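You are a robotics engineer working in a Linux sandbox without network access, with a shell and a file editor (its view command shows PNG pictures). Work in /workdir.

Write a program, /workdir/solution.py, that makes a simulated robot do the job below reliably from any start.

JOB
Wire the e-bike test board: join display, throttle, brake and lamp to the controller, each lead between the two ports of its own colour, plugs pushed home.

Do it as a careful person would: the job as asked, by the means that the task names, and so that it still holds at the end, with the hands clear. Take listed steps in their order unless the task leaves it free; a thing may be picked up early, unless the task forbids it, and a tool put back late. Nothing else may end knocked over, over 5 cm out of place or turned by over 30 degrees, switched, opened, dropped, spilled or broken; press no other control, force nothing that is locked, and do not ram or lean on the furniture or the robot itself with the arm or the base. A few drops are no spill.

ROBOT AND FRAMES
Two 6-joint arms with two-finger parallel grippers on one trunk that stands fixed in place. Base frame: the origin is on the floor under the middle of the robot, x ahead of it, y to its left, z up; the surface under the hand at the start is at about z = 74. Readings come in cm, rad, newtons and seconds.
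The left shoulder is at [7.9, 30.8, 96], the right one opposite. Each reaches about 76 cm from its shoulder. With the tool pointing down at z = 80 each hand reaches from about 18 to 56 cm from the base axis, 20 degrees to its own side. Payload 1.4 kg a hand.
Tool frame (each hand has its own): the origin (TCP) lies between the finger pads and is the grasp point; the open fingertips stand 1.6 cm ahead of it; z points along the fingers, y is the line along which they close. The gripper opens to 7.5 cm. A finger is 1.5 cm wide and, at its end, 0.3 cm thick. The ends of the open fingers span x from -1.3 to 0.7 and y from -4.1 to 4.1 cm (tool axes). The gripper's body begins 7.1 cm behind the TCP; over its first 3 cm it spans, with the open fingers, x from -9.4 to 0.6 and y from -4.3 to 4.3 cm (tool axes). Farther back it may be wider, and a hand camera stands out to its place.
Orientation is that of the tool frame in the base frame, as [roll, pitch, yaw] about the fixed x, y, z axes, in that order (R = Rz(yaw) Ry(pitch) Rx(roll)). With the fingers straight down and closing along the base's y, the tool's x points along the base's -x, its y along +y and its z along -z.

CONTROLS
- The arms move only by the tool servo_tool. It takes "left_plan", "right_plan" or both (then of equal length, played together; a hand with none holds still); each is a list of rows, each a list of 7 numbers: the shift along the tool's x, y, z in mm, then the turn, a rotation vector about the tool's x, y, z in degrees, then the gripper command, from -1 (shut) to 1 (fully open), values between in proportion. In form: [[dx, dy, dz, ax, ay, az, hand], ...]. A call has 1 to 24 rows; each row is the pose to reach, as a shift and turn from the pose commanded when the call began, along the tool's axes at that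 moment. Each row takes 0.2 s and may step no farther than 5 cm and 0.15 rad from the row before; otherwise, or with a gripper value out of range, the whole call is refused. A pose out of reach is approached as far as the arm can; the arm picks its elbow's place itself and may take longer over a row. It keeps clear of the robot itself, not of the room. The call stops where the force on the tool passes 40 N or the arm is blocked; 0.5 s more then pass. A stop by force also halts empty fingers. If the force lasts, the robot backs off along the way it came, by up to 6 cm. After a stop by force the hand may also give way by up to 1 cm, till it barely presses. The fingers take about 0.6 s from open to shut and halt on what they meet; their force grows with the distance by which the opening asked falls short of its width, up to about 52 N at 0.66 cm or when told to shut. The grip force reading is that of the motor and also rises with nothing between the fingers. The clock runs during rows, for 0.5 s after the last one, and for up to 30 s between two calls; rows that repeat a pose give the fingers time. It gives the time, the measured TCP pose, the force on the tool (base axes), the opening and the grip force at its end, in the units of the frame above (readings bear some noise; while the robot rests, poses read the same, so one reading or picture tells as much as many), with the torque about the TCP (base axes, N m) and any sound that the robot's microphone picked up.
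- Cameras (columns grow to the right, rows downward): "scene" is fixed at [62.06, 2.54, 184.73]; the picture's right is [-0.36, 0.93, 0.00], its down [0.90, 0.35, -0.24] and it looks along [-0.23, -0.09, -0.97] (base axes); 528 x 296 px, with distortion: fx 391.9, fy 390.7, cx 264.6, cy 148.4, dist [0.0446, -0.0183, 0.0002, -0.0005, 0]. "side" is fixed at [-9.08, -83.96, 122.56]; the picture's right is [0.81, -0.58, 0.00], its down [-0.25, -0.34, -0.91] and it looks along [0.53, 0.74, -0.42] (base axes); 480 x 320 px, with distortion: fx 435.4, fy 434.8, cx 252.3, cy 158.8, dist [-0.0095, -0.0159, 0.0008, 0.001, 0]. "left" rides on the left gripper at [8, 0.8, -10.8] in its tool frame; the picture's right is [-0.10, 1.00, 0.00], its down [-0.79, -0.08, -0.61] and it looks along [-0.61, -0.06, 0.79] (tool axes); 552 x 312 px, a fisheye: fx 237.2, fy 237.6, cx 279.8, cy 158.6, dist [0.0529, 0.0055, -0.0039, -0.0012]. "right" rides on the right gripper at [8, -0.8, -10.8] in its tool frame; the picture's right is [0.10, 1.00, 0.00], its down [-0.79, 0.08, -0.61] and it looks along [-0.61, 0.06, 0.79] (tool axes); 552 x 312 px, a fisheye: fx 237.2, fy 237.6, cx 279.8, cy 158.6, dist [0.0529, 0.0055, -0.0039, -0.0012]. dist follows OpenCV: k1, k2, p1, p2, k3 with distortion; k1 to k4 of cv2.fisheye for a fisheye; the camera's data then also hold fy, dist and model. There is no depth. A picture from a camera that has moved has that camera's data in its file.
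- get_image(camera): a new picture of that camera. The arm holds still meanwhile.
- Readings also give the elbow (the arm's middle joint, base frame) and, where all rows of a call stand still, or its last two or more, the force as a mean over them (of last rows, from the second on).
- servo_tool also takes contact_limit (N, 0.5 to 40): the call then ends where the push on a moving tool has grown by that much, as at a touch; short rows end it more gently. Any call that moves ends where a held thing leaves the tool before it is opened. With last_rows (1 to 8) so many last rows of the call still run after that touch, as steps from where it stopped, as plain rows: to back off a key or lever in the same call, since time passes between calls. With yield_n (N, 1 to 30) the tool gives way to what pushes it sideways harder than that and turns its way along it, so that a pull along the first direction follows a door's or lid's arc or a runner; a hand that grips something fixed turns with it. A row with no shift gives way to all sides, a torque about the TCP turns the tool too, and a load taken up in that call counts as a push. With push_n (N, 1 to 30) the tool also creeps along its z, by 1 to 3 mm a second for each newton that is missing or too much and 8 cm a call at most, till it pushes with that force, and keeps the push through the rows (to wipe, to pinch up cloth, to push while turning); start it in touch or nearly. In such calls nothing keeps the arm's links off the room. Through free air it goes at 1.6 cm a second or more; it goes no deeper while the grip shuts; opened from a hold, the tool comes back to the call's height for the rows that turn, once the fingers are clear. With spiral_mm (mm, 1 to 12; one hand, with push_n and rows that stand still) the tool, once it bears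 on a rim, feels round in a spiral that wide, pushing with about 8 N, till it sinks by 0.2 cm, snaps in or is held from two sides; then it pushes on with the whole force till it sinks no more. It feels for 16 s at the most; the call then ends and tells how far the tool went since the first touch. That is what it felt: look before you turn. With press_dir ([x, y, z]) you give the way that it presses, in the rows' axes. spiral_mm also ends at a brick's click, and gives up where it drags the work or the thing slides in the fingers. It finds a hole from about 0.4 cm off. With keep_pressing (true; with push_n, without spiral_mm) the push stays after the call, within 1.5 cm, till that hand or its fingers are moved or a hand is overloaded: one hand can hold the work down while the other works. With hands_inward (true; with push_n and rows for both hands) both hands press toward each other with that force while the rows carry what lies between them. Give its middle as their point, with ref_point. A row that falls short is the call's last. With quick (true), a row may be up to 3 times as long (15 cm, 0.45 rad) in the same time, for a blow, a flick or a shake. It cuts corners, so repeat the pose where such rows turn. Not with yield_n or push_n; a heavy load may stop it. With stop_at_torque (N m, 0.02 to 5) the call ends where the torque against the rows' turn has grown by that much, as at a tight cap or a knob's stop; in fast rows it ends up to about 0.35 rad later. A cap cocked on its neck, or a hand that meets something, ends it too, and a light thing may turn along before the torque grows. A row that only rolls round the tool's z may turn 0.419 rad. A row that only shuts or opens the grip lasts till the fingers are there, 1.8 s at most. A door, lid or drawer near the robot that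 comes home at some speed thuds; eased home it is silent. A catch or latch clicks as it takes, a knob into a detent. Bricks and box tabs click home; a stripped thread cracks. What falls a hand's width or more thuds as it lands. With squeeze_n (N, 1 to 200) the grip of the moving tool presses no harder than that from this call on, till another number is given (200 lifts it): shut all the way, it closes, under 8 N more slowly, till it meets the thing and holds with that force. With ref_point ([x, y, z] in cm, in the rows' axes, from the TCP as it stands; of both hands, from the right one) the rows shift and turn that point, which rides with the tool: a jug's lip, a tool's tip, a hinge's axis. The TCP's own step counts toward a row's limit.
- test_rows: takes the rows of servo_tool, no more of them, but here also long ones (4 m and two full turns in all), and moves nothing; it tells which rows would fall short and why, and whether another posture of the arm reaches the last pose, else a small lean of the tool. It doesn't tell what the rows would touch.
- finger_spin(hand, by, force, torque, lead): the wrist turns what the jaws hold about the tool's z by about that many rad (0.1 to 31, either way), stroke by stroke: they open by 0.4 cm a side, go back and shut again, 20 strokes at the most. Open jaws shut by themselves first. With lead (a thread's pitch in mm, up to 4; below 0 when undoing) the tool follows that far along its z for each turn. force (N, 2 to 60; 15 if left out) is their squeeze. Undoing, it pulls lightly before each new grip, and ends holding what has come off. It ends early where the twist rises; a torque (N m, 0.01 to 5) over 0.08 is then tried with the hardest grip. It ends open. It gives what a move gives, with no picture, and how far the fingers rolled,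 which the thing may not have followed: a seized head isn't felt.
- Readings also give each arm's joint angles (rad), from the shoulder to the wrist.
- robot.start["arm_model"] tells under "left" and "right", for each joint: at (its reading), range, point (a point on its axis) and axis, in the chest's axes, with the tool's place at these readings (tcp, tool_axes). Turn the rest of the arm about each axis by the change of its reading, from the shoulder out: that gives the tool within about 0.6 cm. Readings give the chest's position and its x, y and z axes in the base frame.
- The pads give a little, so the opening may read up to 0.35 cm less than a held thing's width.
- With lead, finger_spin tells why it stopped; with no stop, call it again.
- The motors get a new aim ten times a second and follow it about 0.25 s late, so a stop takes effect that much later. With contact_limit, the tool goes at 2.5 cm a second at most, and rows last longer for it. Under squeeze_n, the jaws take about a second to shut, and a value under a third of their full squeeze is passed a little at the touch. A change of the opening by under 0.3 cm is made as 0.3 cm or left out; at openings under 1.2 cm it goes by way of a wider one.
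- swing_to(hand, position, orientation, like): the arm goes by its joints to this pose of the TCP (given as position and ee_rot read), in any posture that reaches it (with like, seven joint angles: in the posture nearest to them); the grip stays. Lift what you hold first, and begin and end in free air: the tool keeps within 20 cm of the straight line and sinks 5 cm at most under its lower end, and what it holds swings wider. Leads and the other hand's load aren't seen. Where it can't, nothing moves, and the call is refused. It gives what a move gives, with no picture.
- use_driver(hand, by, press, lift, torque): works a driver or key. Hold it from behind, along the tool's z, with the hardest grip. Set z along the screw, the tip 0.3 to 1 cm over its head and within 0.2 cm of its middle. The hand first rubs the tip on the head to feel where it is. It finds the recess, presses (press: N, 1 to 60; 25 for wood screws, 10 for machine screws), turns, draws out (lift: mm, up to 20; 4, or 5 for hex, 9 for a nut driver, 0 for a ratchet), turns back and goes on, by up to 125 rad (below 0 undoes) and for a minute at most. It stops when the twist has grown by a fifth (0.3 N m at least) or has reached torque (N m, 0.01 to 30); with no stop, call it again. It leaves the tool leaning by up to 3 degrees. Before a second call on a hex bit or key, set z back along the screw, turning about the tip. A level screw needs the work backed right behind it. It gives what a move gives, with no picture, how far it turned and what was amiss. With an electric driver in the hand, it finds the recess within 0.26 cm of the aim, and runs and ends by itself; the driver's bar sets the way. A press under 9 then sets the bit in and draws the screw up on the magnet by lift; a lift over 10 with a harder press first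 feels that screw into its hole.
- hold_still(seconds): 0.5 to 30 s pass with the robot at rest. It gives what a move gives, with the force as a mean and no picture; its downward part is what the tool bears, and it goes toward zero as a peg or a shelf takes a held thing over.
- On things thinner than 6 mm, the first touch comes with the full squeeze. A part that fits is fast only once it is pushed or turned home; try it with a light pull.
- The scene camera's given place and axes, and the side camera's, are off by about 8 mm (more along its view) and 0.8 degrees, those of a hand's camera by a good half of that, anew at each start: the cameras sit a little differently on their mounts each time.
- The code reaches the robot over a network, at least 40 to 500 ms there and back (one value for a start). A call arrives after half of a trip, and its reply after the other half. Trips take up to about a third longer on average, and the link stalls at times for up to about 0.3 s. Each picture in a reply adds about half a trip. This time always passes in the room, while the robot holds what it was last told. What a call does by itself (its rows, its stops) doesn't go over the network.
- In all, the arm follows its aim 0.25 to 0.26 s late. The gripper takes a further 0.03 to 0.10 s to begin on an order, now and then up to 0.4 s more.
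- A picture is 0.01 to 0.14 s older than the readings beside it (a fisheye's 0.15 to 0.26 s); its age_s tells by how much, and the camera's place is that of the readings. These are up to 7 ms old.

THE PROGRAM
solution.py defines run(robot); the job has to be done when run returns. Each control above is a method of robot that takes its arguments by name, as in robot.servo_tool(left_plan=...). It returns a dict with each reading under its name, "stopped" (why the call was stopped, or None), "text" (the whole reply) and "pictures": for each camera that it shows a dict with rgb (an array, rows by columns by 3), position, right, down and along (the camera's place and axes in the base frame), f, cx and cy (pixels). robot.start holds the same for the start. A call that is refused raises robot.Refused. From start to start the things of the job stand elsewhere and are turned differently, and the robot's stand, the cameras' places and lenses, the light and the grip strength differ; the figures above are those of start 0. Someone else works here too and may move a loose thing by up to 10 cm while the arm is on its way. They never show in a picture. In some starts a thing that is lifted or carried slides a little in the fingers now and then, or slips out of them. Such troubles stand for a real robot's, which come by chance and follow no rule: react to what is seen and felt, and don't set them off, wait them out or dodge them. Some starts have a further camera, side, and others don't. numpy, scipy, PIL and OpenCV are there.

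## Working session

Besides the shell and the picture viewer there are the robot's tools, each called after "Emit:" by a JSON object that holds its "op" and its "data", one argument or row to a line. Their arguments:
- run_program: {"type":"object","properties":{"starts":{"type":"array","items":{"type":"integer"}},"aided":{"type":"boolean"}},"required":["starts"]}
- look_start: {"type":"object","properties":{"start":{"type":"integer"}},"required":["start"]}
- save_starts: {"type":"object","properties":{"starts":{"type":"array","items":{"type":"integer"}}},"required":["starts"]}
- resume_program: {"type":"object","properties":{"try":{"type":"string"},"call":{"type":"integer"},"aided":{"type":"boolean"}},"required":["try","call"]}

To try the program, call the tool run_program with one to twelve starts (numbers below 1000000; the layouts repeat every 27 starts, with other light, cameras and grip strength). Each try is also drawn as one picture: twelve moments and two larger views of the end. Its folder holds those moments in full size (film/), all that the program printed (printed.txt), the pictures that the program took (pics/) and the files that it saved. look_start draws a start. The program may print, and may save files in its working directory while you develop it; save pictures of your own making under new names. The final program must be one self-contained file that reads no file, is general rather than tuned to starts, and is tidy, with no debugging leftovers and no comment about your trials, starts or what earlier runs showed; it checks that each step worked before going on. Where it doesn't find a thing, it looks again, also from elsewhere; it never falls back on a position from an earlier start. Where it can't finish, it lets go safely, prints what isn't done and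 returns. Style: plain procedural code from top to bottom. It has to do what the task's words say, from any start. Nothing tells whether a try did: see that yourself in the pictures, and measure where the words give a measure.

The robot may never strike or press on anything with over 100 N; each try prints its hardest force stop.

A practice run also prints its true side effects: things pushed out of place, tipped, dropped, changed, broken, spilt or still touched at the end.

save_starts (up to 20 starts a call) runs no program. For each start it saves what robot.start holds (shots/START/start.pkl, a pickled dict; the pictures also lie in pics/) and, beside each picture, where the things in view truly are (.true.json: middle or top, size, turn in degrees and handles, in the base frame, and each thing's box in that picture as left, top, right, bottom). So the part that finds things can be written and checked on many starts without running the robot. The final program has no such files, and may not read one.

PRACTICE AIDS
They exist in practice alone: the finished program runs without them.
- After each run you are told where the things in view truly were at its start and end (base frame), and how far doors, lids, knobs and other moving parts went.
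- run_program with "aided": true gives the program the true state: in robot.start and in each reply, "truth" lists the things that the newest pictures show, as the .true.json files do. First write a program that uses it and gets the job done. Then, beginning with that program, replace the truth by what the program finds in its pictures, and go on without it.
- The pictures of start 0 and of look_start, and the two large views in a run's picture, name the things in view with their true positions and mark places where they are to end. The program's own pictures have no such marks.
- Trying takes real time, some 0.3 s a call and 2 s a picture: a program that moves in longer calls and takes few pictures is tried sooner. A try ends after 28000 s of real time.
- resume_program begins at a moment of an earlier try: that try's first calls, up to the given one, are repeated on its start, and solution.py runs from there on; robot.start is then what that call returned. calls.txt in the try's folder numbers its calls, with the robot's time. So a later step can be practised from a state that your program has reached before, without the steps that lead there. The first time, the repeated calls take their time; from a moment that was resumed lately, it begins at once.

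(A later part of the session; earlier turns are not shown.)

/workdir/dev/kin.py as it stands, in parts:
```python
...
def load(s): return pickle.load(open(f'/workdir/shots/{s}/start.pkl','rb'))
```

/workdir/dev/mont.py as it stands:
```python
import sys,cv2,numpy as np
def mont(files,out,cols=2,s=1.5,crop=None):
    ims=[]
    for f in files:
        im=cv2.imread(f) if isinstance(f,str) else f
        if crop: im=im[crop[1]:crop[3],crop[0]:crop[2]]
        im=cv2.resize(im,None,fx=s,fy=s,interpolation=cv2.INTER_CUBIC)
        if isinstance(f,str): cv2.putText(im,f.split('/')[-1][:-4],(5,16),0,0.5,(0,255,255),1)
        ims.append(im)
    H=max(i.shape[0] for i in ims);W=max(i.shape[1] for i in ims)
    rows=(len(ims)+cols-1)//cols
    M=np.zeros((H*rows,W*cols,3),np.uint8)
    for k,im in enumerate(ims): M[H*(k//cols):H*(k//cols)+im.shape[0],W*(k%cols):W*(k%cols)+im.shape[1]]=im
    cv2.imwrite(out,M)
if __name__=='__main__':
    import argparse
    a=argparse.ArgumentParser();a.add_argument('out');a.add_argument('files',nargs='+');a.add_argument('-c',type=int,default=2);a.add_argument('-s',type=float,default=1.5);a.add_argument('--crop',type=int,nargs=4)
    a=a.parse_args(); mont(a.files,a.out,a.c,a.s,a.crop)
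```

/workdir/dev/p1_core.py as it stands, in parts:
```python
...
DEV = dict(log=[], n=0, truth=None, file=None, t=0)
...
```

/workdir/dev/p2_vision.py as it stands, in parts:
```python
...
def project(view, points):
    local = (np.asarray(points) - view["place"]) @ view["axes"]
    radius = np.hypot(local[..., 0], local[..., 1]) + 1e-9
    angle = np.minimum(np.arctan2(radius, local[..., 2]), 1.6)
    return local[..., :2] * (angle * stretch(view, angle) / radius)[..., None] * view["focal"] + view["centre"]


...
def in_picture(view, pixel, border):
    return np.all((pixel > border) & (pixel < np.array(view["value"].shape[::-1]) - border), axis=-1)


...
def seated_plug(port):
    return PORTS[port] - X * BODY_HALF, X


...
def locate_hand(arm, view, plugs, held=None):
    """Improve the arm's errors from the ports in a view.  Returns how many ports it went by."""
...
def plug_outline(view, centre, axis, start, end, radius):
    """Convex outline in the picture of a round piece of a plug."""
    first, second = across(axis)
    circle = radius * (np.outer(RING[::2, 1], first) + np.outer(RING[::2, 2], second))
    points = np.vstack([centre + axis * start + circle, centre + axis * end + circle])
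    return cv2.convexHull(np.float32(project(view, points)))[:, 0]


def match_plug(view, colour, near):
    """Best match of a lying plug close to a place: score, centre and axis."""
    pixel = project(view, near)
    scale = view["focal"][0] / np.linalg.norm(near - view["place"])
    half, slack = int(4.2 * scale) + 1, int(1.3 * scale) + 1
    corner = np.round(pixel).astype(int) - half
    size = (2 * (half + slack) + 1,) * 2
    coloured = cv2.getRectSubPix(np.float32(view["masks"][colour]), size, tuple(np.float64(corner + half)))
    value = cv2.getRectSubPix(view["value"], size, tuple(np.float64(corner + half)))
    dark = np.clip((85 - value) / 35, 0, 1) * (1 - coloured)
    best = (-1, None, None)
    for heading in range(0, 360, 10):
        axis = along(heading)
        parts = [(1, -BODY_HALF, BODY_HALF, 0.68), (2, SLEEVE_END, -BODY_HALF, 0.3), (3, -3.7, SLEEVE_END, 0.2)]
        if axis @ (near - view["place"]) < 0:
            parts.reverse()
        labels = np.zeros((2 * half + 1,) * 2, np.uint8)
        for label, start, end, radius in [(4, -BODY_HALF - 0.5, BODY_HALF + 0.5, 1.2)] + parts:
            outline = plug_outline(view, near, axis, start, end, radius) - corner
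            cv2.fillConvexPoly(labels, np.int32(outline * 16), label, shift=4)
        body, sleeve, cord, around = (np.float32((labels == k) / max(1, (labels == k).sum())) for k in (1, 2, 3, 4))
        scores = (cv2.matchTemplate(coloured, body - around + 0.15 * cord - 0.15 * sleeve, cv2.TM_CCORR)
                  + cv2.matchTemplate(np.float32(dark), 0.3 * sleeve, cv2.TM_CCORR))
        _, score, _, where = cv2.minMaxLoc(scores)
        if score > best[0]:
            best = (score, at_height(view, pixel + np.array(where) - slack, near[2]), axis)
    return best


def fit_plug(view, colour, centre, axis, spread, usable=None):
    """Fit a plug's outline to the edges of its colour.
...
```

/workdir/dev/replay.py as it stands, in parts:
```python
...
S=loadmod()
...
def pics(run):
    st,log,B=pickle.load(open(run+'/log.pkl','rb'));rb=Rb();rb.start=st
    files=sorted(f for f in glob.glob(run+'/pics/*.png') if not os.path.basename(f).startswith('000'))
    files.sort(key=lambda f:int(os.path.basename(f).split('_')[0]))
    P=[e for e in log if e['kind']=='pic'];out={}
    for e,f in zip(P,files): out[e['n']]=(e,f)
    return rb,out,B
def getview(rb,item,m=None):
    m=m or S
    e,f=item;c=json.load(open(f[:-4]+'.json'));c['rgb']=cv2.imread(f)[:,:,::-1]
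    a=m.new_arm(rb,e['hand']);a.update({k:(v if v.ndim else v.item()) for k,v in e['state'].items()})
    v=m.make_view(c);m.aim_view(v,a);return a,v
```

```bash
cd /workdir && cat dev/p3_job.py && cat dev/t_run.py && cat dev/replay.py
```

```text
# ======================================================================== planning

def hand_at(tip, axes):
    """The hand's pose with its fingertips at a point."""
    return tip - axes @ FINGERTIP, axes


def grip_pose(plug, grip, above=0.0):
    """Pose of the hand round a plug, or above that.  A grip is the hand's tilt and turn from the plug, in degrees."""
    (centre, axis), (tilt, twist) = plug, grip
    tilt = tilt + np.degrees(np.arcsin(axis[2])) * np.cos(np.radians(twist))
    tip = centre - plug_frame(axis) @ [GRIP_BACK, 0, PLUG_RADIUS]
    return hand_at(tip + Z * above, attitude(heading_of(axis) + twist, tilt))


def grip_opening(grip):
    return 3.0 + 2.5 * abs(np.sin(np.radians(grip[1])))


def hand_hull(opening):
    """Points on the outside of the fingers, the gripper and its camera, in the hand's axes."""
    half, points = opening / 2, []
    fingers = [(-0.6, 0.6, half + 0.3, 1.6), (-9.4, 0.6, 4.3, -7.1), (-9.4, 2.5, 4.3, -17)]
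    camera = [(6.0, 8.5, 1.2, -10), (6.0, 8.5, 1.2, -12)]
    for first, last in [fingers[:2], fingers[1:], camera]:
        for front, back, width, z in np.linspace(first, last, 9):
            points += [(x, y, z) for x in np.linspace(front, back, 5) for y in (-width, width)]
    return np.array(points)


def fits(arm, pose, plugs, opening=3.0):
    """Whether the arm reaches a pose, clear of the robot's body, the boxes and some plugs."""
    points = pose[0] + hand_hull(opening) @ pose[1].T
    x, y, z = points.T
    row = np.abs(y) < PORTS[-1, 1] + 3.5
    if np.any(row & ((x > FACE_X - 0.1) & (z < BOX_TOP + 0.6) | (x > PARTS_X - 0.6) & (z < PARTS_TOP + 1))):
        return False
    in_base = points @ turn(Z * arm["errors"][3]).T + arm["errors"][:3]
    if np.any((in_base[:, 0] < BEAM_X) & (in_base[:, 2] < BEAM_TOP)):
        return False
    for centre, axis in plugs:
        nearest = centre + np.outer(np.clip((points - centre) @ axis, SLEEVE_END, BODY_HALF), axis)
        if np.linalg.norm(points - nearest, axis=1).min() < PLUG_RADIUS + 0.5:
            return False
    joints, miss = joints_for(arm, *pose, arm["zero"])
    return miss < 0.05 and np.all(np.abs(joints - arm["limits"]) > 0.07) and joints[2] > 0.55


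def can_grip(arm, plug, grip, others):
    return all(fits(arm, grip_pose(plug, grip, above), others, grip_opening(grip)) for above in (0, 6))


def plugging_grip(arm, plug, others, most_twist):
    """A grip with the tilted hand that plugs in, or None.  Closing fingers turn a plug that lies a little askew."""
    heading = heading_of(plug[1])
    for twist in range(0, most_twist + 1, 4):
        grip = PLUG_TILT, -twist * np.sign(heading)
        if abs(heading) - twist < 110 and can_grip(arm, plug, grip, others):
            return grip
    return None


def plan_shift(arm, view, colour, plug, others, far_end):
    """A steep grip on a plug, and the least move that lays it ready for plugging in; or None.

    The springy cords rise and tip their plugs the more, the farther they are bent from how they lie.
    """
    grips = [(tilt, twist) for twist in (0, 180) for tilt in (12, 0, -12, 25)]
    grips = [grip for grip in grips if can_grip(arm, plug, grip, others)]
    spots = np.array([[x, plug[0][1] + y, PLUG_RADIUS] for x in np.arange(-8, 4.1, 0.5) for y in range(-14, 15)])
    spots = spots[np.abs(spots[:, 1]) < BOARD_HALF[1] - 3]
    options = []
    for heading in range(-90, 91, 10):
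        axis = along(heading)
        side, turned = np.cross(Z, axis), np.degrees(np.arccos(np.clip(axis @ plug[1], -1, 1)))
        footprint = np.array([axis * 1.2, -axis * 1.2, side * 1.3 - axis * 0.4, -side * 1.3 - axis * 0.4])
        room = free_room(view, spots[:, None] * [1, 1, 0] + footprint, (colour, plug[0])).min(1)
        costs = 0.3 * np.linalg.norm(spots - plug[0], axis=1) + turned / 30 - 2.5 * np.minimum(room, 1.6)
        if far_end:
            span = np.linalg.norm(spots + axis * SLEEVE_END - (far_end[0] + far_end[1] * SLEEVE_END), axis=1)
            costs += np.maximum(span - LEAD_SPAN, 0)
        options += [(cost, spot, heading) for cost, spot in zip(costs, spots) if turned < 150]
    hopeless = set()
    for cost, spot, heading in sorted(options, key=lambda option: option[0]):
        region, goal = (heading, spot[0] // 1.5, spot[1] // 3), (spot, along(heading))
        if region in hopeless:
            continue
        hopeless.add(region)
        if all(plugging_grip(arm, (spot + X * astray, goal[1]), others, 0) for astray in (-0.7, 0.7)):
            halfway = (plug[0] + spot) / 2, unit(plug[1] + goal[1])
            for grip in grips:
                if can_grip(arm, goal, grip, others) and fits(arm, grip_pose(halfway, grip, 5), []):
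                    note('plan', grip, spot, heading, 'cost %.1f' % cost, grips)  #dev
                    return grip, goal
    return None


# ======================================================================== looking

def seated_plugs(plugged):
    return [seated_plug(port) for port in plugged]


def look(arm, plugged, held=None):
    view = snapshot(arm)
    view["ports"] = locate_hand(arm, view, seated_plugs(plugged), held)
    return view


def lift_clear(arm, height=9.0):
    """Raise the fingertips straight up, and a little back from the boxes."""
    place, axes = hand_pose(arm)
    rise = height - (place + axes @ FINGERTIP)[2]
    if rise > 1:
        move(arm, (place + Z * rise - X * np.clip(place[0] - 3, 0, 3), axes), step=2)


def look_over(arm, y, plugged, tilt=18):
    """Go to a place high over the board's front, and take a picture."""
    lift_clear(arm)
    move(arm, (np.array([-9.0, y, 16.0]), attitude(0, tilt)))
    if arm["adrift"]:
        swing(arm, arm["joints"])
    return look(arm, plugged)


def stand_by(arm):
    lift_clear(arm)
    move(arm, (np.array([-10.0, arm["side"] * 34, 20.0]), attitude(0, 12)))


def calibrate(arm):
    """Measure the camera's place on the hand, find the board, and learn the arm's errors on its ports."""
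    side = arm["side"]
    for x, y in ((27, 20), (30, 26), (32, 12), (26, 8)):
        move(arm, (np.array([x, side * y, 88.0]), attitude(0, 5)))
        if measure_fingertips(arm, snapshot(arm)):
            break
    else:
        return False
    for x, y, z in ((31, 16, 88), (28, 8, 92), (34, 22, 92), (27, 20, 95)):
        move(arm, (np.array([x, side * y, z]), attitude(0, 32)))
        view = snapshot(arm)
        if find_board(arm, view) and locate_hand(arm, view, []) >= 4:
            break
    else:
        return False
    move(arm, (np.array([0.0, side * 17, 7.0]), attitude(0, PLUG_TILT)))
    return look(arm, [])["ports"] >= 3


def find_plug(arm, port, plugged):
    """Look for the loose plug that is to go into a port.  Returns the view, it, and its lead's other end."""
    colour = PORT_COLOURS[port]
    ends = [other for other in range(8) if PORT_COLOURS[other] == colour]
    seated = seated_plugs(other for other in ends if other in plugged)
    middle, result = PORTS[ends, 1].mean() + 3 * arm["side"], None
    for shift, tilt in ((0, 18), (12, 10), (-12, 10), (0, 0)):
        view = look_over(arm, middle + shift * arm["side"], plugged, tilt)
        loose = lying_plugs(view, colour, seated_plugs(plugged))
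        loose.sort(key=lambda plug: np.linalg.norm(plug[0] - PORTS[port]) - plug[0][0])
        if loose:
            result = view, loose[0], (seated + loose[1:] + [None])[0]
            if result[2]:
                break
    return result


# ======================================================================== handling plugs

def take_plug(arm, colour, plug, grip, plugged):
    """Close the fingers on a lying plug.  Returns its pose in the hand's axes, or None."""
    arm["opening"], heights = grip_opening(grip), (11, 6.5)
    for _ in range(3):
        if not move(arm, *(grip_pose(plug, grip, above) for above in heights)):
            return None
        expected, loose = plug, lying_plugs(look(arm, plugged), colour, seated_plugs(plugged))
        loose = [seen for seen in loose if np.linalg.norm(seen[0] - expected[0]) < 2.5]
        note('take', grip, expected[0], loose[:1], truth_plugs(arm, colour))  #dev
        if not loose:
            return None
        plug, heights = loose[0], (6.5,)
        if plug[1] @ expected[1] > 0.99:
            break
        if not can_grip(arm, plug, grip, seated_plugs(plugged)):
            return None
    if not move(arm, grip_pose(plug, grip, 2.2), step=1.5):
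        return None
    seen = lying_plug(look(arm, plugged), colour, *plug)
    if not seen:
        return None
    side = plug_frame(plug[1])[:, 1]
    plug = plug[0] + side * (side @ (seen[0] - plug[0])), plug[1]
    if not move(arm, grip_pose(plug, grip, -0.1), step=1.5, learn=False):
        return None
    return close_on(arm, plug)


def close_on(arm, plug):
    place, axes = hand_pose(arm)
    set_opening(arm, 0.0)
    held = axes.T @ (plug[0] - place) * [1, 0, 1], unit(axes.T @ plug[1] * [1, 0, 1])
    note('closed', arm['gap'], held[0], 'tip z %.2f' % (place + axes @ FINGERTIP)[2], arm['reply'][arm['name'] + '_force'])  #dev
    if holds_plug(arm):
        return held
    set_opening(arm, 3.0)
    return None


def holds_plug(arm):
    return PLUG_GAP[0] < arm["gap"] < PLUG_GAP[1]


def lay_down(arm, *poses):
    """Carry a held plug through some poses, the last one on the board, and let go of it."""
    if holds_plug(arm) and not move(arm, *poses, step=1.5, learn=False) and holds_plug(arm):
        place, axes = hand_pose(arm)
        move(arm, hand_at((place + axes @ FINGERTIP) * [1, 1, 0] + Z * 0.5, axes), step=1.5, learn=False)
    set_opening(arm, 2.6)


def shift_plug(arm, colour, plug, plan, plugged):
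    """Take a plug with a steep hand and lay it where it can be taken for plugging in."""
    grip, goal = plan
    if take_plug(arm, colour, plug, grip, plugged):
        place, axes = hand_pose(arm)
        lift = np.clip(np.linalg.norm(goal[0] - plug[0]), 1.5, 5)
        lay_down(arm, (place + Z * lift, axes), grip_pose(goal, grip, lift), grip_pose(goal, grip))


def obstacles(view, plug, plugged):
    seated = seated_plugs(plugged)
    loose = [other for colour in CHROMA for other in lying_plugs(view, colour, seated)]
    return seated + [other for other in loose if np.linalg.norm(other[0] - plug[0]) > 1]


def pin_at(held, point):
    """Pose of the hand that points a held plug at the boxes, with the end of its pin at a point."""
    axes = attitude(0, PLUG_TILT)
    axes = turn(np.cross(axes @ held[1], X)) @ axes
    return point - axes @ (held[0] + held[1] * PIN_END), axes


def pin_offset(arm, held, port):
    """Where the end of a held plug's pin is, from the middle of a port."""
    place, axes = hand_pose(arm)
    return place + axes @ (held[0] + held[1] * PIN_END) - PORTS[port]


def check_grip(arm, port, held, plugged, whole):
    """Look at the ports and the held plug.  Returns its pose in the hand, or None if it cannot go in so."""
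    if not holds_plug(arm):
        return None
    view = look(arm, plugged, held)
    held = held_plug(view, PORT_COLOURS[port], held, whole)
    if held is None or view["ports"] < 2:
        return None
    tilt = np.degrees(np.arctan2(held[1][2], -held[1][0]))
    depth = (FINGERTIP - held[0]) @ np.cross(Y, held[1])
    note('  grip tilt %.1f depth %.2f' % (tilt, depth), 'pin', pin_offset(arm, held, port))  #dev
    return held if -6 < tilt - PLUG_TILT < 10 else None


# ======================================================================== plugging in

def hold_board(arm, port, plugged):
    """Press the shut fingers on a free spot of the board beside a port, drawing it toward the robot."""
    side, y = arm["side"], PORTS[port, 1] + 22 * arm["side"]
    arm["opening"] = 0.0
    x = max(-10.0, 31 - (turn(Z * arm["errors"][3]) @ Y * y + arm["errors"][:3])[0])
    for back, tilt in ((0, 20), (0, 30), (3, 30), (6, 32), (9, 35), (12, 35)):
        axes, middle = attitude(-65 * side, tilt), np.array([x, y + back * side, 0])
        if all(fits(arm, hand_at(middle + offset, axes), []) for offset in (Z * 9, X * 2 - Y * side)):
            break
    if not move(arm, hand_at(middle + Z * 9 + Y * 4 * side, axes)):
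        return False
    spots = middle + np.array([[dx, dy * side, 0] for dx in range(-3, 6) for dy in range(7)])
    room = free_room(look(arm, plugged), spots)
    costs = 0.15 * np.linalg.norm(spots - middle, axis=1) - np.minimum(room, 3)
    spot = next((spot for spot in spots[np.argsort(costs)] if fits(arm, hand_at(spot, axes), [])), middle)
    if not move(arm, hand_at(spot + Z * 4, axes), hand_at(spot - Z * 0.3, axes), step=1.5, learn=False):
        return False
    arm["rest"] = joints = arm["joints"]
    down, back = (spring(arm, joints, force, FINGERTIP) for force in (-22 * Z, -9 * X))
    share = bearable(arm, joints, down + back)
    pressed = send(arm, [joints + down * share, joints + (down + back) * share])
    place, axes = hand_pose(arm)
    note('holder', spot, tilt, 'share %.2f' % share, place + axes @ FINGERTIP - spot, arm['reply'][arm['name'] + '_force'])  #dev
    return pressed and arm["reply"][arm["name"] + "_force"][2] > 8


def release_board(arm):
    if arm.get("rest") is not None:
        send(arm, [arm.pop("rest")])
    stand_by(arm)


def start_pin(arm, port, held, plugged):
    """Line a held plug up with a port and bring its pin into the mouth.  Returns its pose in the hand."""
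    mouth = PORTS[port] + Z * 0.05
    move(arm, pin_at(held, mouth - X * 1.3), step=1)
    held = check_grip(arm, port, held, plugged, False)
    if held is None:
        return None
    for depth in (-0.9, -0.6, -0.6, -0.6, -0.6):
        move(arm, pin_at(held, mouth + X * depth), step=1)
        note('  pin', pin_offset(arm, held, port))  #dev
        if depth > -0.9 and np.abs(pin_offset(arm, held, port)[1:] - [0, 0.05]).max() < 0.1:
            break
    held = check_grip(arm, port, held, plugged, False)
    if held is None:
        return None
    for depth in (-0.25, 0.1, 0.35):
        move(arm, pin_at(held, mouth + X * depth), step=1, learn=False)
        note('  pin', pin_offset(arm, held, port), arm['reply'][arm['name'] + '_force'])  #dev
    return check_grip(arm, port, held, plugged, False)


def push_home(arm, port, held, plugged):
    """Push a started plug straight in, harder step by step, till it snaps.  Returns whether the pin is in.

    The soft wrist would tip the plug, so every joint is aimed ahead by just its share of the push.  The arm
    bends under the load, which a look at the ports after each step makes up for.
    """
    unloaded, before = (arm["errors"], arm["covariance"].copy()), arm["joints"]
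    inside, snapped, depth = False, False, pin_offset(arm, held, port)[0]
    for force in (3, 6, 9, 12, 15, 18, 21, 24, 27, 30, 32):
        joints, _ = joints_for(arm, *pin_at(held, PORTS[port] + X * (depth + 0.1)), before)
        onward, _ = joints_for(arm, *pin_at(held, PORTS[port] + X * (depth + 1.1)), joints)
        push = spring(arm, joints, X * force, held[0] + held[1] * PIN_END)
        push += np.where(onward > joints, *arm["lag"])
        played = send(arm, [joints + push] * 2 + [joints + push * bearable(arm, joints, push)])
        snapped = "snap" in arm["reply"]["text"]
        note('push', force, 'share %.2f' % bearable(arm, joints, push), pin_offset(arm, held, port), arm['reply'][arm['name'] + '_force'])  #dev
        if snapped or not played:
            break
        arm["covariance"][PASSING, PASSING] += np.diag(SPREAD[PASSING] ** 2)
        now = check_grip(arm, port, held, plugged, False)
        if now is None or np.linalg.norm(pin_offset(arm, now, port)[1:]) > 0.3:
            break
        held, depth, inside = now, pin_offset(arm, now, port)[0], force >= 12
    arm["errors"], arm["covariance"] = unloaded
    joints, _ = joints_for(arm, *pin_at(held, PORTS[port] + X * (depth + 0.3 * snapped)), before)
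    send(arm, [joints + arm["lag"].mean(0)] * 2)
    note('PUSHED', port, 'force', force, 'snapped', snapped, 'inside', inside)  #dev
    return snapped or inside


def plug_in(arm, helper, port, plug, grip, plugged):
    """Take a plug that lies ready and push it into its port while the other hand holds the board."""
    held = take_plug(arm, PORT_COLOURS[port], plug, grip, plugged)
    if held is None:
        return
    place, axes = hand_pose(arm)
    inside = False
    if move(arm, (place + Z * 4.5, axes), pin_at(held, PORTS[port] + [-4, 0, 2.2]), step=2):
        held = check_grip(arm, port, held, plugged, True)
        if held and hold_board(helper, port, plugged):
            held = check_grip(arm, port, held, plugged, True)
            held = held and start_pin(arm, port, held, plugged)
            inside = held and push_home(arm, port, held, plugged)
    if inside:
        set_opening(arm, 2.8)
    else:
        now, now_axes = hand_pose(arm)
        back = np.array([min(now[0], 0.0), now[1], now[2]])
        lay_down(arm, (back, now_axes), (place + Z * 4.5, axes), (place + Z * 0.3, axes))
    release_board(helper)


def connect(arm, helper, port, plugged):
    """Get a plug home in a port.  Every round begins with a new look at how things lie."""
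    for _ in range(4):
        note('=== PORT', port)  #dev
        found = find_plug(arm, port, plugged)
        if found is None:
            return False
        view, plug, far_end = found
        others = obstacles(view, plug, plugged)
        grip = plugging_grip(arm, plug, others, 20)
        if grip is None:
            plan = plan_shift(arm, view, PORT_COLOURS[port], plug, others, far_end)
            if plan is None:
                note('NO PLAN')  #dev
                return False
            shift_plug(arm, PORT_COLOURS[port], plug, plan, plugged)
            continue
        plug_in(arm, helper, port, plug, grip, plugged)
        gap = plug_in_port(look_over(arm, PORTS[port, 1], plugged + [port]), port)
        if gap is not None:
            plugged.append(port)
            return True
    return False


def do_job(robot):
    left, right = arms = [new_arm(robot, name) for name in ("left", "right")]
    for arm in arms:
        swing(arm, joints_for(arm, np.array([25, arm["side"] * 38, 97.0]), attitude(0, 10), arm["joints"])[0])
    for arm in (right, left):
        if not calibrate(arm):
            print("Not done: the board was not found.")
            return
        stand_by(arm)
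    plugged = []
    for arm, helper, ports in ((left, right, (4, 5, 7, 6)), (right, left, (3, 1, 2, 0))):
        for port in ports:
            if not connect(arm, helper, port, plugged):
                print("Not done:", port)
                return
        stand_by(arm)
    print('done', plugged)


def run(robot):
    tr = robot.start.get('truth')
    if tr:
        tr = tr['things'] if isinstance(tr, dict) else tr
        pl = np.array([t['centre'] for t in tr if 'plug' in t['name']])
        if len(pl) == 8:
            d = pl[pl[:, 1] > pl[:, 1].mean()].mean(0) - pl[pl[:, 1] < pl[:, 1].mean()].mean(0); RB = turn(Z * np.arctan2(-d[0], d[1]))
            DEV['B'] = (pl.mean(0) * [1, 1, 0] - RB @ [.75, 0, -75.2], RB); note(DEV['B'][0])
    try: do_job(robot)
    finally: pickle.dump((robot.start, DEV['log'], DEV.get('B')), open('log.pkl', 'wb'))
import sys,os,json,glob,pickle,importlib.util,cv2,numpy as np
def loadmod():
    import types
    src=open('/workdir/dev/p1_core.py').read()+open('/workdir/dev/p2_vision.py').read()
    if os.path.exists('/workdir/dev/p3_job.py'): src+=open('/workdir/dev/p3_job.py').read()
    m=types.ModuleType('S');exec(compile(src,'S','exec'),m.__dict__);m.DEV['file']=sys.stdout;return m
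S=loadmod()
class Rb: pass
def pics(run):
    st,log,B=pickle.load(open(run+'/log.pkl','rb'));rb=Rb();rb.start=st
    files=sorted(f for f in glob.glob(run+'/pics/*.png') if not os.path.basename(f).startswith('000'))
    files.sort(key=lambda f:int(os.path.basename(f).split('_')[0]))
    P=[e for e in log if e['kind']=='pic'];out={}
    for e,f in zip(P,files): out[e['n']]=(e,f)
    return rb,out,B
def getview(rb,item,m=None):
    m=m or S
    e,f=item;c=json.load(open(f[:-4]+'.json'));c['rgb']=cv2.imread(f)[:,:,::-1]
    a=m.new_arm(rb,e['hand']);a.update({k:(v if v.ndim else v.item()) for k,v in e['state'].items()})
    v=m.make_view(c);m.aim_view(v,a);return a,v
```

```bash
cd /workdir && grep -v "cand\|locate" runs/021_start12/notes.txt | sed 's/np.float64//g; s/array//g' | cut -c1-220 | sed -n '1,200p' | grep -v "  fit" | tail -75; cat > dev/_a.py <<'E'
from replay import *
rb,P,B=pics('/workdir/runs/021_start12')
print([ (n,os.path.basename(f)) for n,(e,f) in P.items()])
E
cd dev && python3 _a.py
```

```text
[0 0] [38.9  -0.25 75.2 ]
[4 6] tips [214.75 123.75 342.75 135.25] [  6.88  -0.67 -10.08] [0.04]
[6 9] board 11 8 [38.63  0.52 75.31  0.01] 0.9636976703511948
[12 19] tips [224.12 144.25 349.12 132.75] [  7.53   0.36 -10.07] [0.09]
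[14 22] board 9 8 [38.24 -0.74 75.27 -0.04] 0.32458634775937867
[18 30] === PORT 4
[22 39] take (43, (-12.0)) [ 4.08 18.46  0.75] [(([ 4.02, 18.47,  0.75]), ([0.01, 1.  , 0.  ]))] TRUE [ 3.98 18.4   0.7 ]-1.0/90 [-2.52 18.43  0.7 ]-1.0/90
[26 46] closed 1.36 [-0.66 -0.    1.31] tip z 0.09 [1.8, -0.9, -0.3]
[28 51]   held [-0.68 -0.05  1.29] 41.1 54 plug [2.   3.98 4.6 ] [1.   0.   0.02] TRUE [1.85 3.98 4.6 ]-90.0/89 [-4.71 18.    0.7 ]180.0/90
[28 51]   grip tilt 41.1 depth 0.69 pin [-3.95  0.28  1.66]
[32 61] holder [ -7.52 -18.29   0.  ] 20 share 1.00 [-1.81 -0.44 -0.58] [7.1, 0.6, 19.1]
[33 61]   held [-0.68 -0.05  1.29] 41.0 55 plug [2.   3.97 4.64] [ 1.   -0.    0.03] TRUE [1.85 3.98 4.6 ]-90.0/89 [-4.71 18.    0.7 ]180.0/90
[33 61]   grip tilt 41.0 depth 0.69 pin [-3.95  0.26  1.71]
[35 64]   held [-0.68 -0.05  1.29] 41.0 41 plug [4.38 3.88 3.05] [ 1.  0. -0.] TRUE [4.25 3.9  3.1 ]-90.0/88 [-4.71 18.    0.7 ]-179.0/90
[35 64]   grip tilt 41.0 depth 0.68 pin [-1.57  0.17  0.05]
[36 66]   pin [-0.95  0.14  0.12]
[37 67]   pin [-0.76 -0.02 -0.07]
[38 69]   pin [-0.73  0.   -0.02]
[39 69]   held [-0.67 -0.05  1.29] 41.0 39 plug [5.27 3.74 2.97] [ 1.  0. -0.] TRUE [5.16 3.71 3.  ]-90.0/88 [-4.71 17.9   0.7 ]-178.0/90
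[39 69]   grip tilt 41.0 depth 0.68 pin [-0.68  0.03 -0.03]
[40 71]   pin [-0.28 -0.02  0.16] [-1.7, 1.9, -0.6]
[41 72]   pin [ 0.15 -0.    0.06] [-0.6, 1.5, -0.5]
[42 74]   pin [0.22 0.02 0.03] [-1.6, 0.9, 0.7]
[43 74]   held [-0.67 -0.05  1.28] 41.0 40 plug [6.14 3.7  3.09] [ 1. -0. -0.] TRUE [5.96 3.72 3.1 ]-90.0/88 [-4.71 17.8   0.7 ]-176.0/90
[43 74]   grip tilt 41.0 depth 0.68 pin [ 0.19 -0.02  0.08]
[44 76] push 3 share 1.00 [0.43 0.09 0.07] [-8.7, 4.3, 1.8]
[45 76]   held [-0.67 -0.05  1.28] 41.0 40 plug [6.31 3.69 3.09] [ 1.  0. -0.] TRUE [6.16 3.73 3.1 ]-90.0/88 [-4.71 17.8   0.7 ]-176.0/90
[45 76]   grip tilt 41.0 depth 0.68 pin [ 0.36 -0.01  0.08]
[46 78] push 6 share 1.00 [0.49 0.   0.15] [-10.7, 3.4, 1.9]
[47 78]   held [-0.67 -0.05  1.28] 41.0 41 plug [6.37 3.68 3.09] [ 1.  0. -0.] TRUE [6.26 3.73 3.1 ]-90.0/88 [-4.71 17.8   0.7 ]-176.0/90
[47 78]   grip tilt 41.0 depth 0.68 pin [ 0.42 -0.02  0.09]
[48 80] push 9 share 1.00 [0.65 0.09 0.12] [-12.6, 2.8, 0.2]
[49 80]   held [-0.67 -0.05  1.28] 41.0 43 plug [6.47 3.69 3.09] [1. 0. 0.] TRUE [6.36 3.73 3.1 ]-90.0/88 [-4.71 17.8   0.7 ]-176.0/90
[49 80]   grip tilt 41.0 depth 0.68 pin [ 0.52 -0.02  0.09]
[50 82] push 12 share 1.00 [0.86 0.07 0.13] [-14.7, 2.2, 0.7]
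[51 82]   held [-0.67 -0.05  1.27] 41.0 41 plug [6.74 3.68 3.07] [1.   0.01 0.01] TRUE [6.66 3.63 3.1 ]-90.0/88 [-4.71 17.8   0.7 ]-175.0/90
[51 82]   grip tilt 41.0 depth 0.68 pin [ 0.79 -0.02  0.09]
[52 83] TEXT ['heard: snap']
[52 83] push 15 share 1.00 [ 1.1  -0.07  0.14] [-20.6, 3.5, 1.5]
[53 85] PUSHED 4 force 15 snapped True inside True
[60 100]   in port 4 None TRUE [6.86 3.73 3.1 ]-90.0/88 [-4.71 17.8   0.7 ]-174.0/90
[60 100] === PORT 4
[68 113] plan (0, 0) [-4.5  18.8   0.75] 70 cost -2.8 [(0, 0), (-12, 0), (12, 180), (0, 180), (-12, 180), (25, 180)]
[70 120] take (0, 0) [-4.65 17.8   0.75] [(([-4.69, 17.81,  0.75]), ([-0.11,  0.99,  0.  ]))] TRUE [6.86 3.73 3.1 ]-90.0/88 [-4.71 17.8   0.7 ]-174.0/90
[74 126] closed 1.29 [-0.16 -0.    0.75] tip z -0.09 [-0.5, -0.1, 0.9]
[76 131] === PORT 4
[85 148] plan (0, 0) [-4.   18.69  0.75] 70 cost -3.1 [(0, 0), (-12, 0), (12, 180), (0, 180), (-12, 180), (25, 180)]
[87 154] take (0, 0) [-4.07 18.69  0.75] [(([-4.08, 18.63,  0.94]), ([-0.11,  0.98, -0.14]))] TRUE [6.86 3.73 3.1 ]-90.0/88 [-4.12 18.61  0.7 ]-174.0/90
[91 161] closed 1.29 [-0.16 -0.    0.71] tip z 0.09 [0.1, 1.1, 0.0]
[93 166] === PORT 4
[102 182] plan (12, 0) [-4.   18.79  0.75] 70 cost -3.1 [(12, 0), (0, 0), (-12, 0), (12, 180), (0, 180), (-12, 180), (25, 180)]
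[104 189] take (12, 0) [-3.86 18.79  0.75] [(([-3.88, 18.76,  0.75]), ([-0.08,  1.  ,  0.  ]))] TRUE [6.86 3.73 3.1 ]-90.0/88 [-3.92 18.71  0.7 ]-176.0/90
[108 196] closed 1.29 [-0.41 -0.    0.89] tip z -0.03 [1.4, 0.2, 0.0]
[(4, '005_right.png'), (6, '007_right.png'), (8, '010_right.png'), (12, '015_left.png'), (14, '018_left.png'), (16, '020_left.png'), (20, '025_left.png'), (22, '028_left.png'), (24, '030_left.png'), (28, '036_left.png'), (30, '038_right.png'), (33, '042_left.png'), (35, '044_left.png'), (39, '049_left.png'), (43, '054_left.png'), (45, '056_left.png'), (47, '059_left.png'), (49, '061_left.png'), (51, '064_left.png'), (60, '075_left.png'), (62, '078_left.png'), (64, '080_left.png'), (66, '083_left.png'), (68, '085_left.png'), (70, '088_left.png'), (72, '090_left.png'), (79, '099_left.png'), (81, '102_left.png'), (83, '104_left.png'), (85, '106_left.png'), (87, '109_left.png'), (89, '111_left.png'), (96, '119_left.png'), (98, '122_left.png'), (100, '124_left.png'), (102, '126_left.png'), (104, '129_left.png'), (106, '131_left.png')]
```

```bash
cd /workdir && R=runs/021_start12/pics; python3 dev/mont.py v/a.png $R/025_left.png $R/075_left.png $R/099_left.png $R/119_left.png -c 2 -s 1.7
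```

```text
(no output)
```

View /workdir/v/a.png

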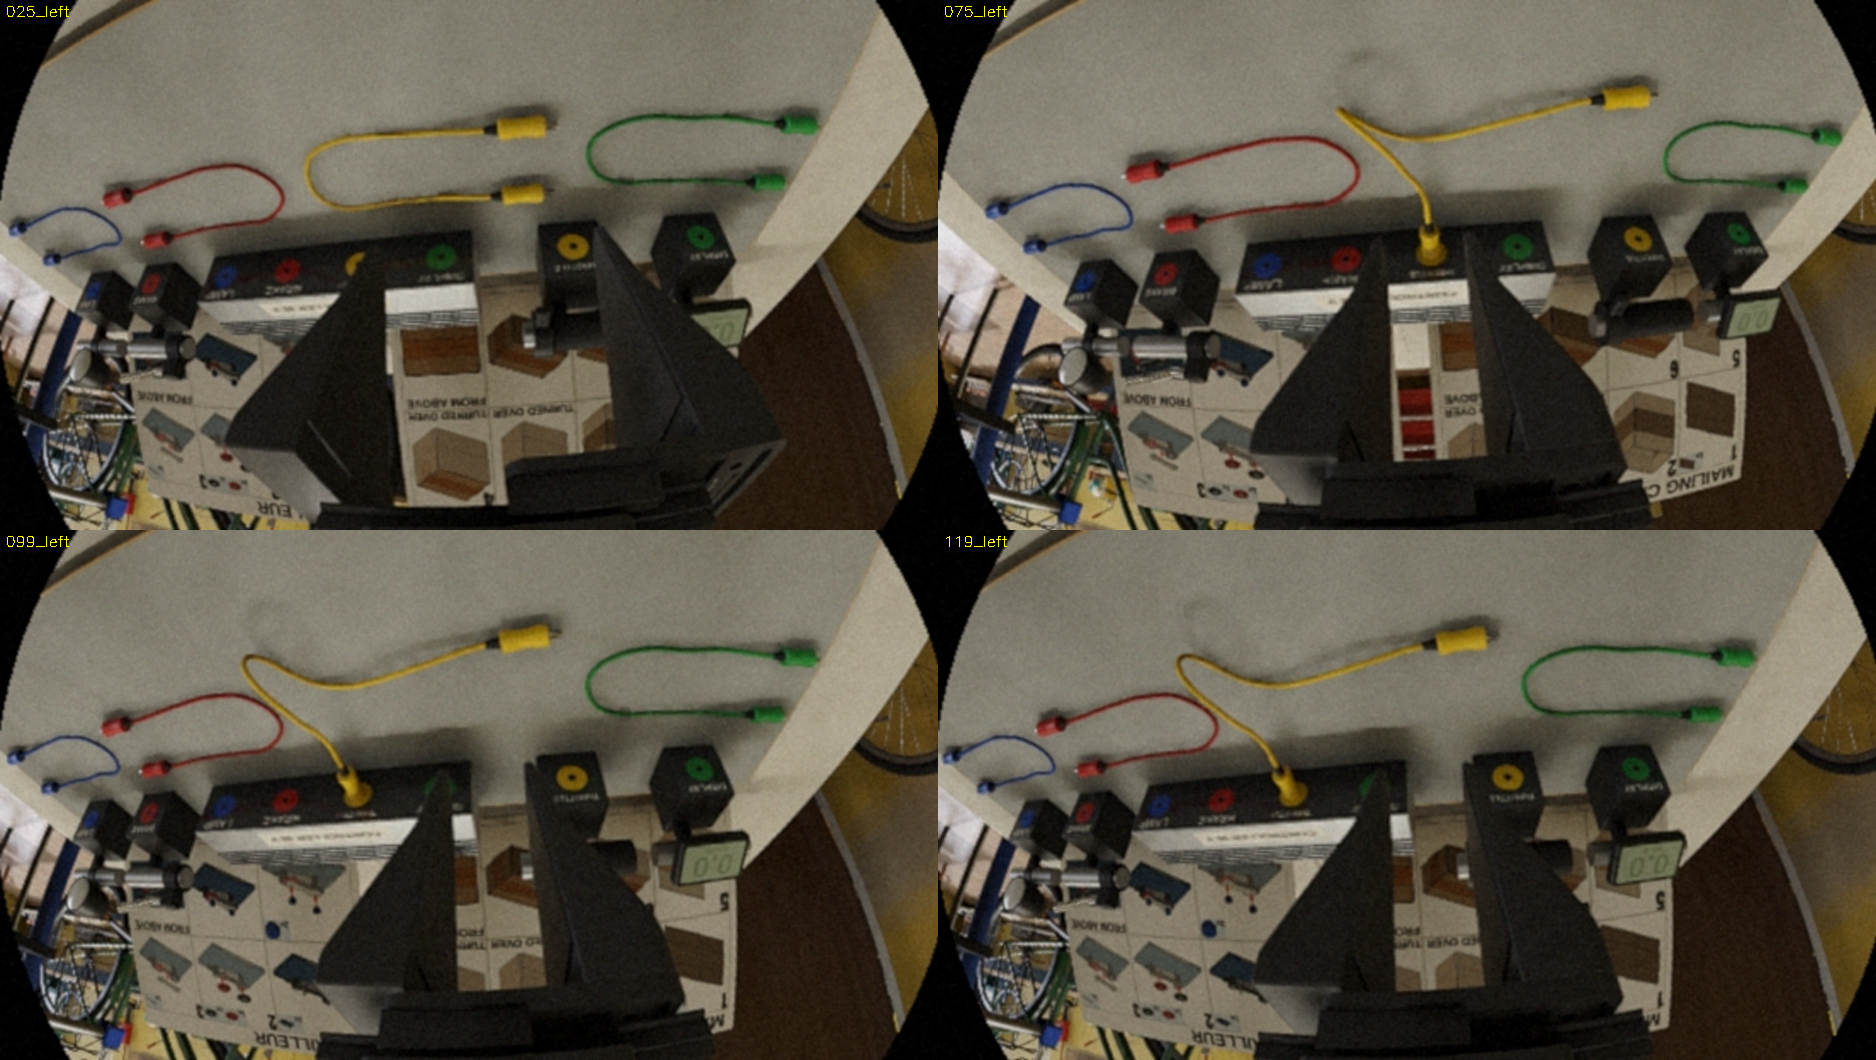

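```bash
cd /workdir/dev && cat > _a.py <<'E'
from replay import *
rb,P,B=pics('/workdir/runs/021_start12')
out=[]
for n in (60,62,64,66,68,70,79,81,83,96):
    a,v=getview(rb,P[n]); S.DEV['file']=open('/dev/null','w')
    c=S.locate_hand(a,v,[S.seated_plug(4)])
    res=[]
    for lim in (-0.5,0.5):
        home,ax=S.seated_plug(4)
        ce,_,cnt=S.fit_plug(v,'yellow',home,ax,(np.eye(3),[1,0.1,0.03],[0.01,0.01]),lambda _,st: st<lim)
        res.append((np.round(ce-home,2),cnt))
    print(n,c,np.round(v['place'],1),res)
    p=S.project(v,home).astype(int)
    if not S.in_picture(v,p,31): continue
    im=cv2.resize(np.clip(v['rgb'],0,255).astype(np.uint8)[p[1]-30:p[1]+30,p[0]-30:p[0]+30,::-1],None,fx=6,fy=6,interpolation=cv2.INTER_NEAREST)
    o=S.plug_outline(v,home,ax,-1.6,1.6,0.75)
    cv2.polylines(im,[np.int32((o-p+30+.5)*6)],True,(255,0,255),1)
    out.append(im)
while len(out)%5: out.append(out[0]*0)
cv2.imwrite('/workdir/v/a.png',np.vstack([np.hstack(out[i:i+5]) for i in range(0,len(out),5)]))
E
python3 _a.py; head -30 ../runs/021_start12/calls.txt; cat ../runs/021_start12/printed.txt | head
```

```text
60 8 [-19.2   4.1  23.3] [(array([0., 0., 0.]), 0), (array([ 0.23, -0.06,  0.  ]), 18)]
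62 7 [-19.2  16.5  23.6] [(array([ 0.25, -0.1 ,  0.01]), 16), (array([ 0.24, -0.11,  0.01]), 20)]
64 6 [-18.2  28.6  24.6] [(array([0., 0., 0.]), 0), (array([ 0.2 , -0.18,  0.02]), 21)]
66 6 [-18.2   4.5  24.5] [(array([ 0.24, -0.05,  0.  ]), 15), (array([ 0.24, -0.05,  0.  ]), 21)]
68 5 [-16.5  16.5  25.9] [(array([ 0.28, -0.11,  0.01]), 17), (array([ 0.28, -0.11,  0.01]), 23)]
70 2 [-4.5 10.  18. ] [(array([0., 0., 0.]), 0), (array([0., 0., 0.]), 0)]
79 7 [-19.2  16.3  23.4] [(array([ 0.14, -0.09,  0.01]), 14), (array([ 0.14, -0.11,  0.01]), 20)]
81 6 [-18.2  28.5  24.3] [(array([0., 0., 0.]), 0), (array([ 0.28, -0.18,  0.02]), 20)]
83 6 [-18.2   4.4  24.8] [(array([ 0.17, -0.01,  0.  ]), 16), (array([ 0.16, -0.01,  0.01]), 22)]
96 7 [-19.3  16.5  23.2] [(array([ 0.15, -0.08,  0.01]), 15), (array([ 0.15, -0.09,  0.01]), 21)]
1 1.4 s swing_to
2 3.0 s swing_to
3 5.8 s servo_tool
4 6.1 s get_image
5 8.6 s servo_tool
6 8.9 s get_image
7 11.3 s servo_tool
8 11.6 s get_image
9 13.5 s servo_tool
10 16.5 s servo_tool
11 19.3 s servo_tool
12 19.6 s get_image
13 22.2 s servo_tool
14 22.5 s get_image
15 24.9 s servo_tool
16 25.2 s get_image
17 27.1 s servo_tool
18 30.1 s servo_tool
19 32.9 s servo_tool
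20 33.2 s get_image
21 39.4 s servo_tool
22 39.6 s get_image
23 42.4 s servo_tool
24 42.6 s get_image
25 44.7 s servo_tool
26 46.5 s servo_tool
27 51.3 s servo_tool
28 51.5 s get_image
29 55.5 s servo_tool
30 55.8 s get_image
Not done: 4
```

View /workdir/v/a.png

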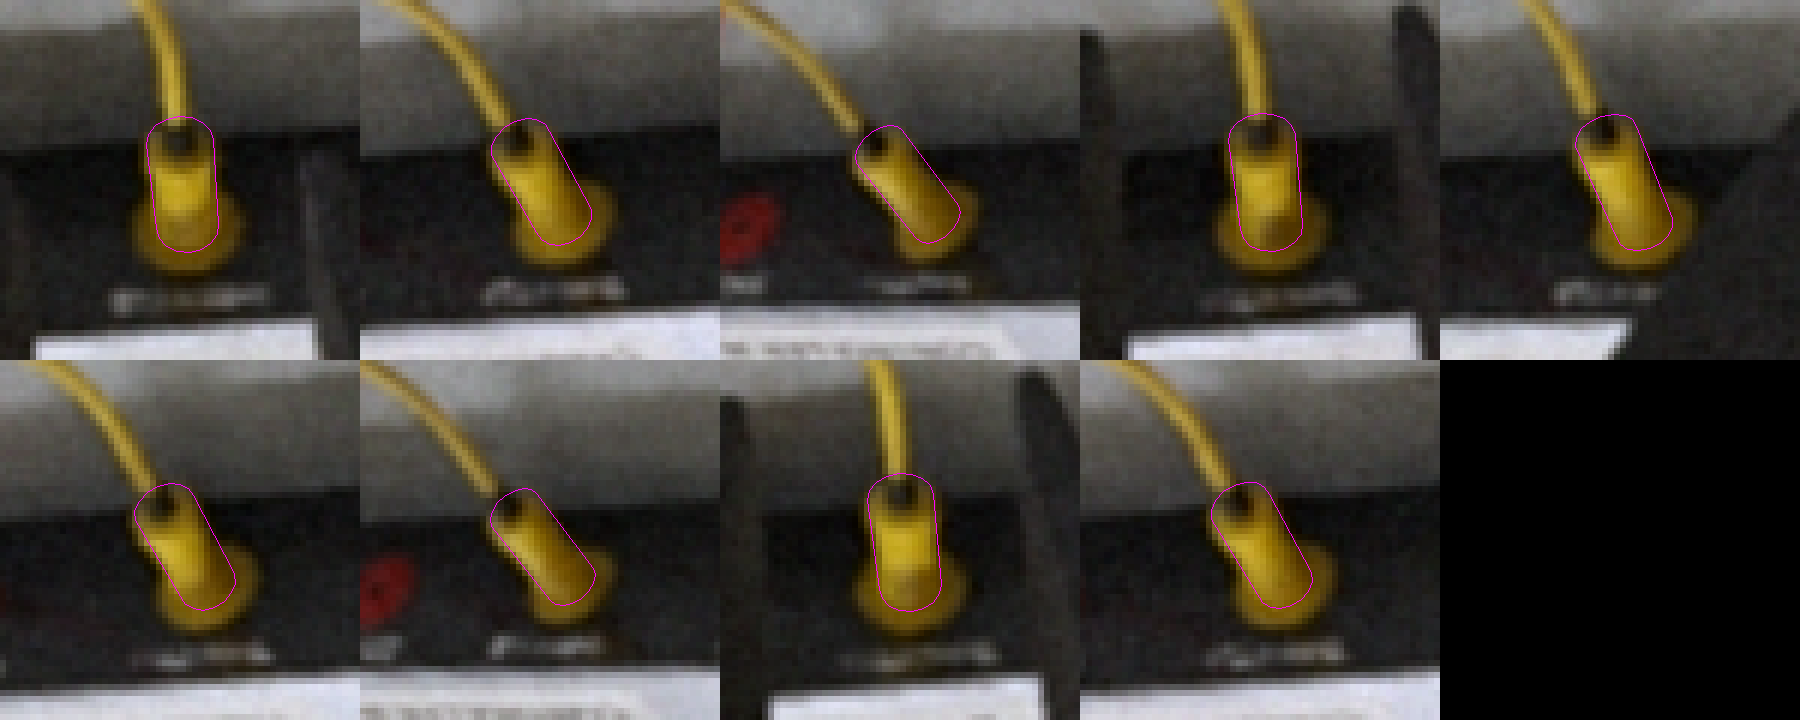

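```bash
cd /workdir && ls runs/021_start12/film | head -30; python3 -c "
import cv2,glob
for f in sorted(glob.glob('runs/021_start12/film/*'))[-3:]: print(f,cv2.imread(f).shape)"; grep -o "joints allow[^\n]*" -m2 runs/021_start12/*.txt | head; python3 -c "
import pickle,numpy as np
s=pickle.load(open('shots/12/start.pkl','rb'));print(np.round(s['arm_model']['left']['range'],2));print(s['text'][:1500])"
```

```text
00_0s.png
01_11s.png
02_30s.png
03_45s.png
04_66s.png
05_76s.png
06_95s.png
07_109s.png
08_134s.png
09_154s.png
10_189s.png
11_201s.png
runs/021_start12/film/09_154s.png (400, 640, 3)
runs/021_start12/film/10_189s.png (400, 640, 3)
runs/021_start12/film/11_201s.png (400, 640, 3)
[[-2.58  3.02]
 [-1.54  2.06]
 [ 0.    0.  ]
 [ 0.03  3.05]
 [-1.54  1.54]
 [ 0.03  3.11]
 [-2.06  2.06]]
time_s: 0.0
left_position: [30.23, 13.79, 97.25]
left_ee_rot: [-3.128, -0.003, 3.128]
left_force: [0.0, -0.4, 0.0]
left_torque: [0.01, 0.01, 0.0]
left_finger_gap: 7.49
left_finger_force: 0.0
left_joint angles: [0.51, 0.213, 0.0, 1.618, 1.306, 1.557, 0.496]
left_elbow: [12.61, 26.31, 121.81]
right_position: [30.05, -14.58, 97.24]
right_ee_rot: [-3.135, 0.005, -3.127]
right_force: [1.0, -0.3, -0.3]
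right_torque: [0.02, -0.02, -0.01]
right_finger_gap: 7.49
right_finger_force: 0.0
right_joint angles: [0.503, 0.195, 0.0, 1.639, 1.306, 1.58, 0.489]
right_elbow: [12.32, -26.59, 121.91]
chest position: [-0.0, 0.02, 95.99]
chest axes: [[1.0, 0.0, 0.0], [0.0, 1.0, 0.0], [0.0, 0.0, 1.0]]
```

```bash
cd /workdir && R=runs/021_start12/film; python3 dev/mont.py v/a.png $R/05_76s.png $R/07_109s.png $R/08_134s.png $R/11_201s.png -c 2 -s 1.4
```

```text
(no output)
```

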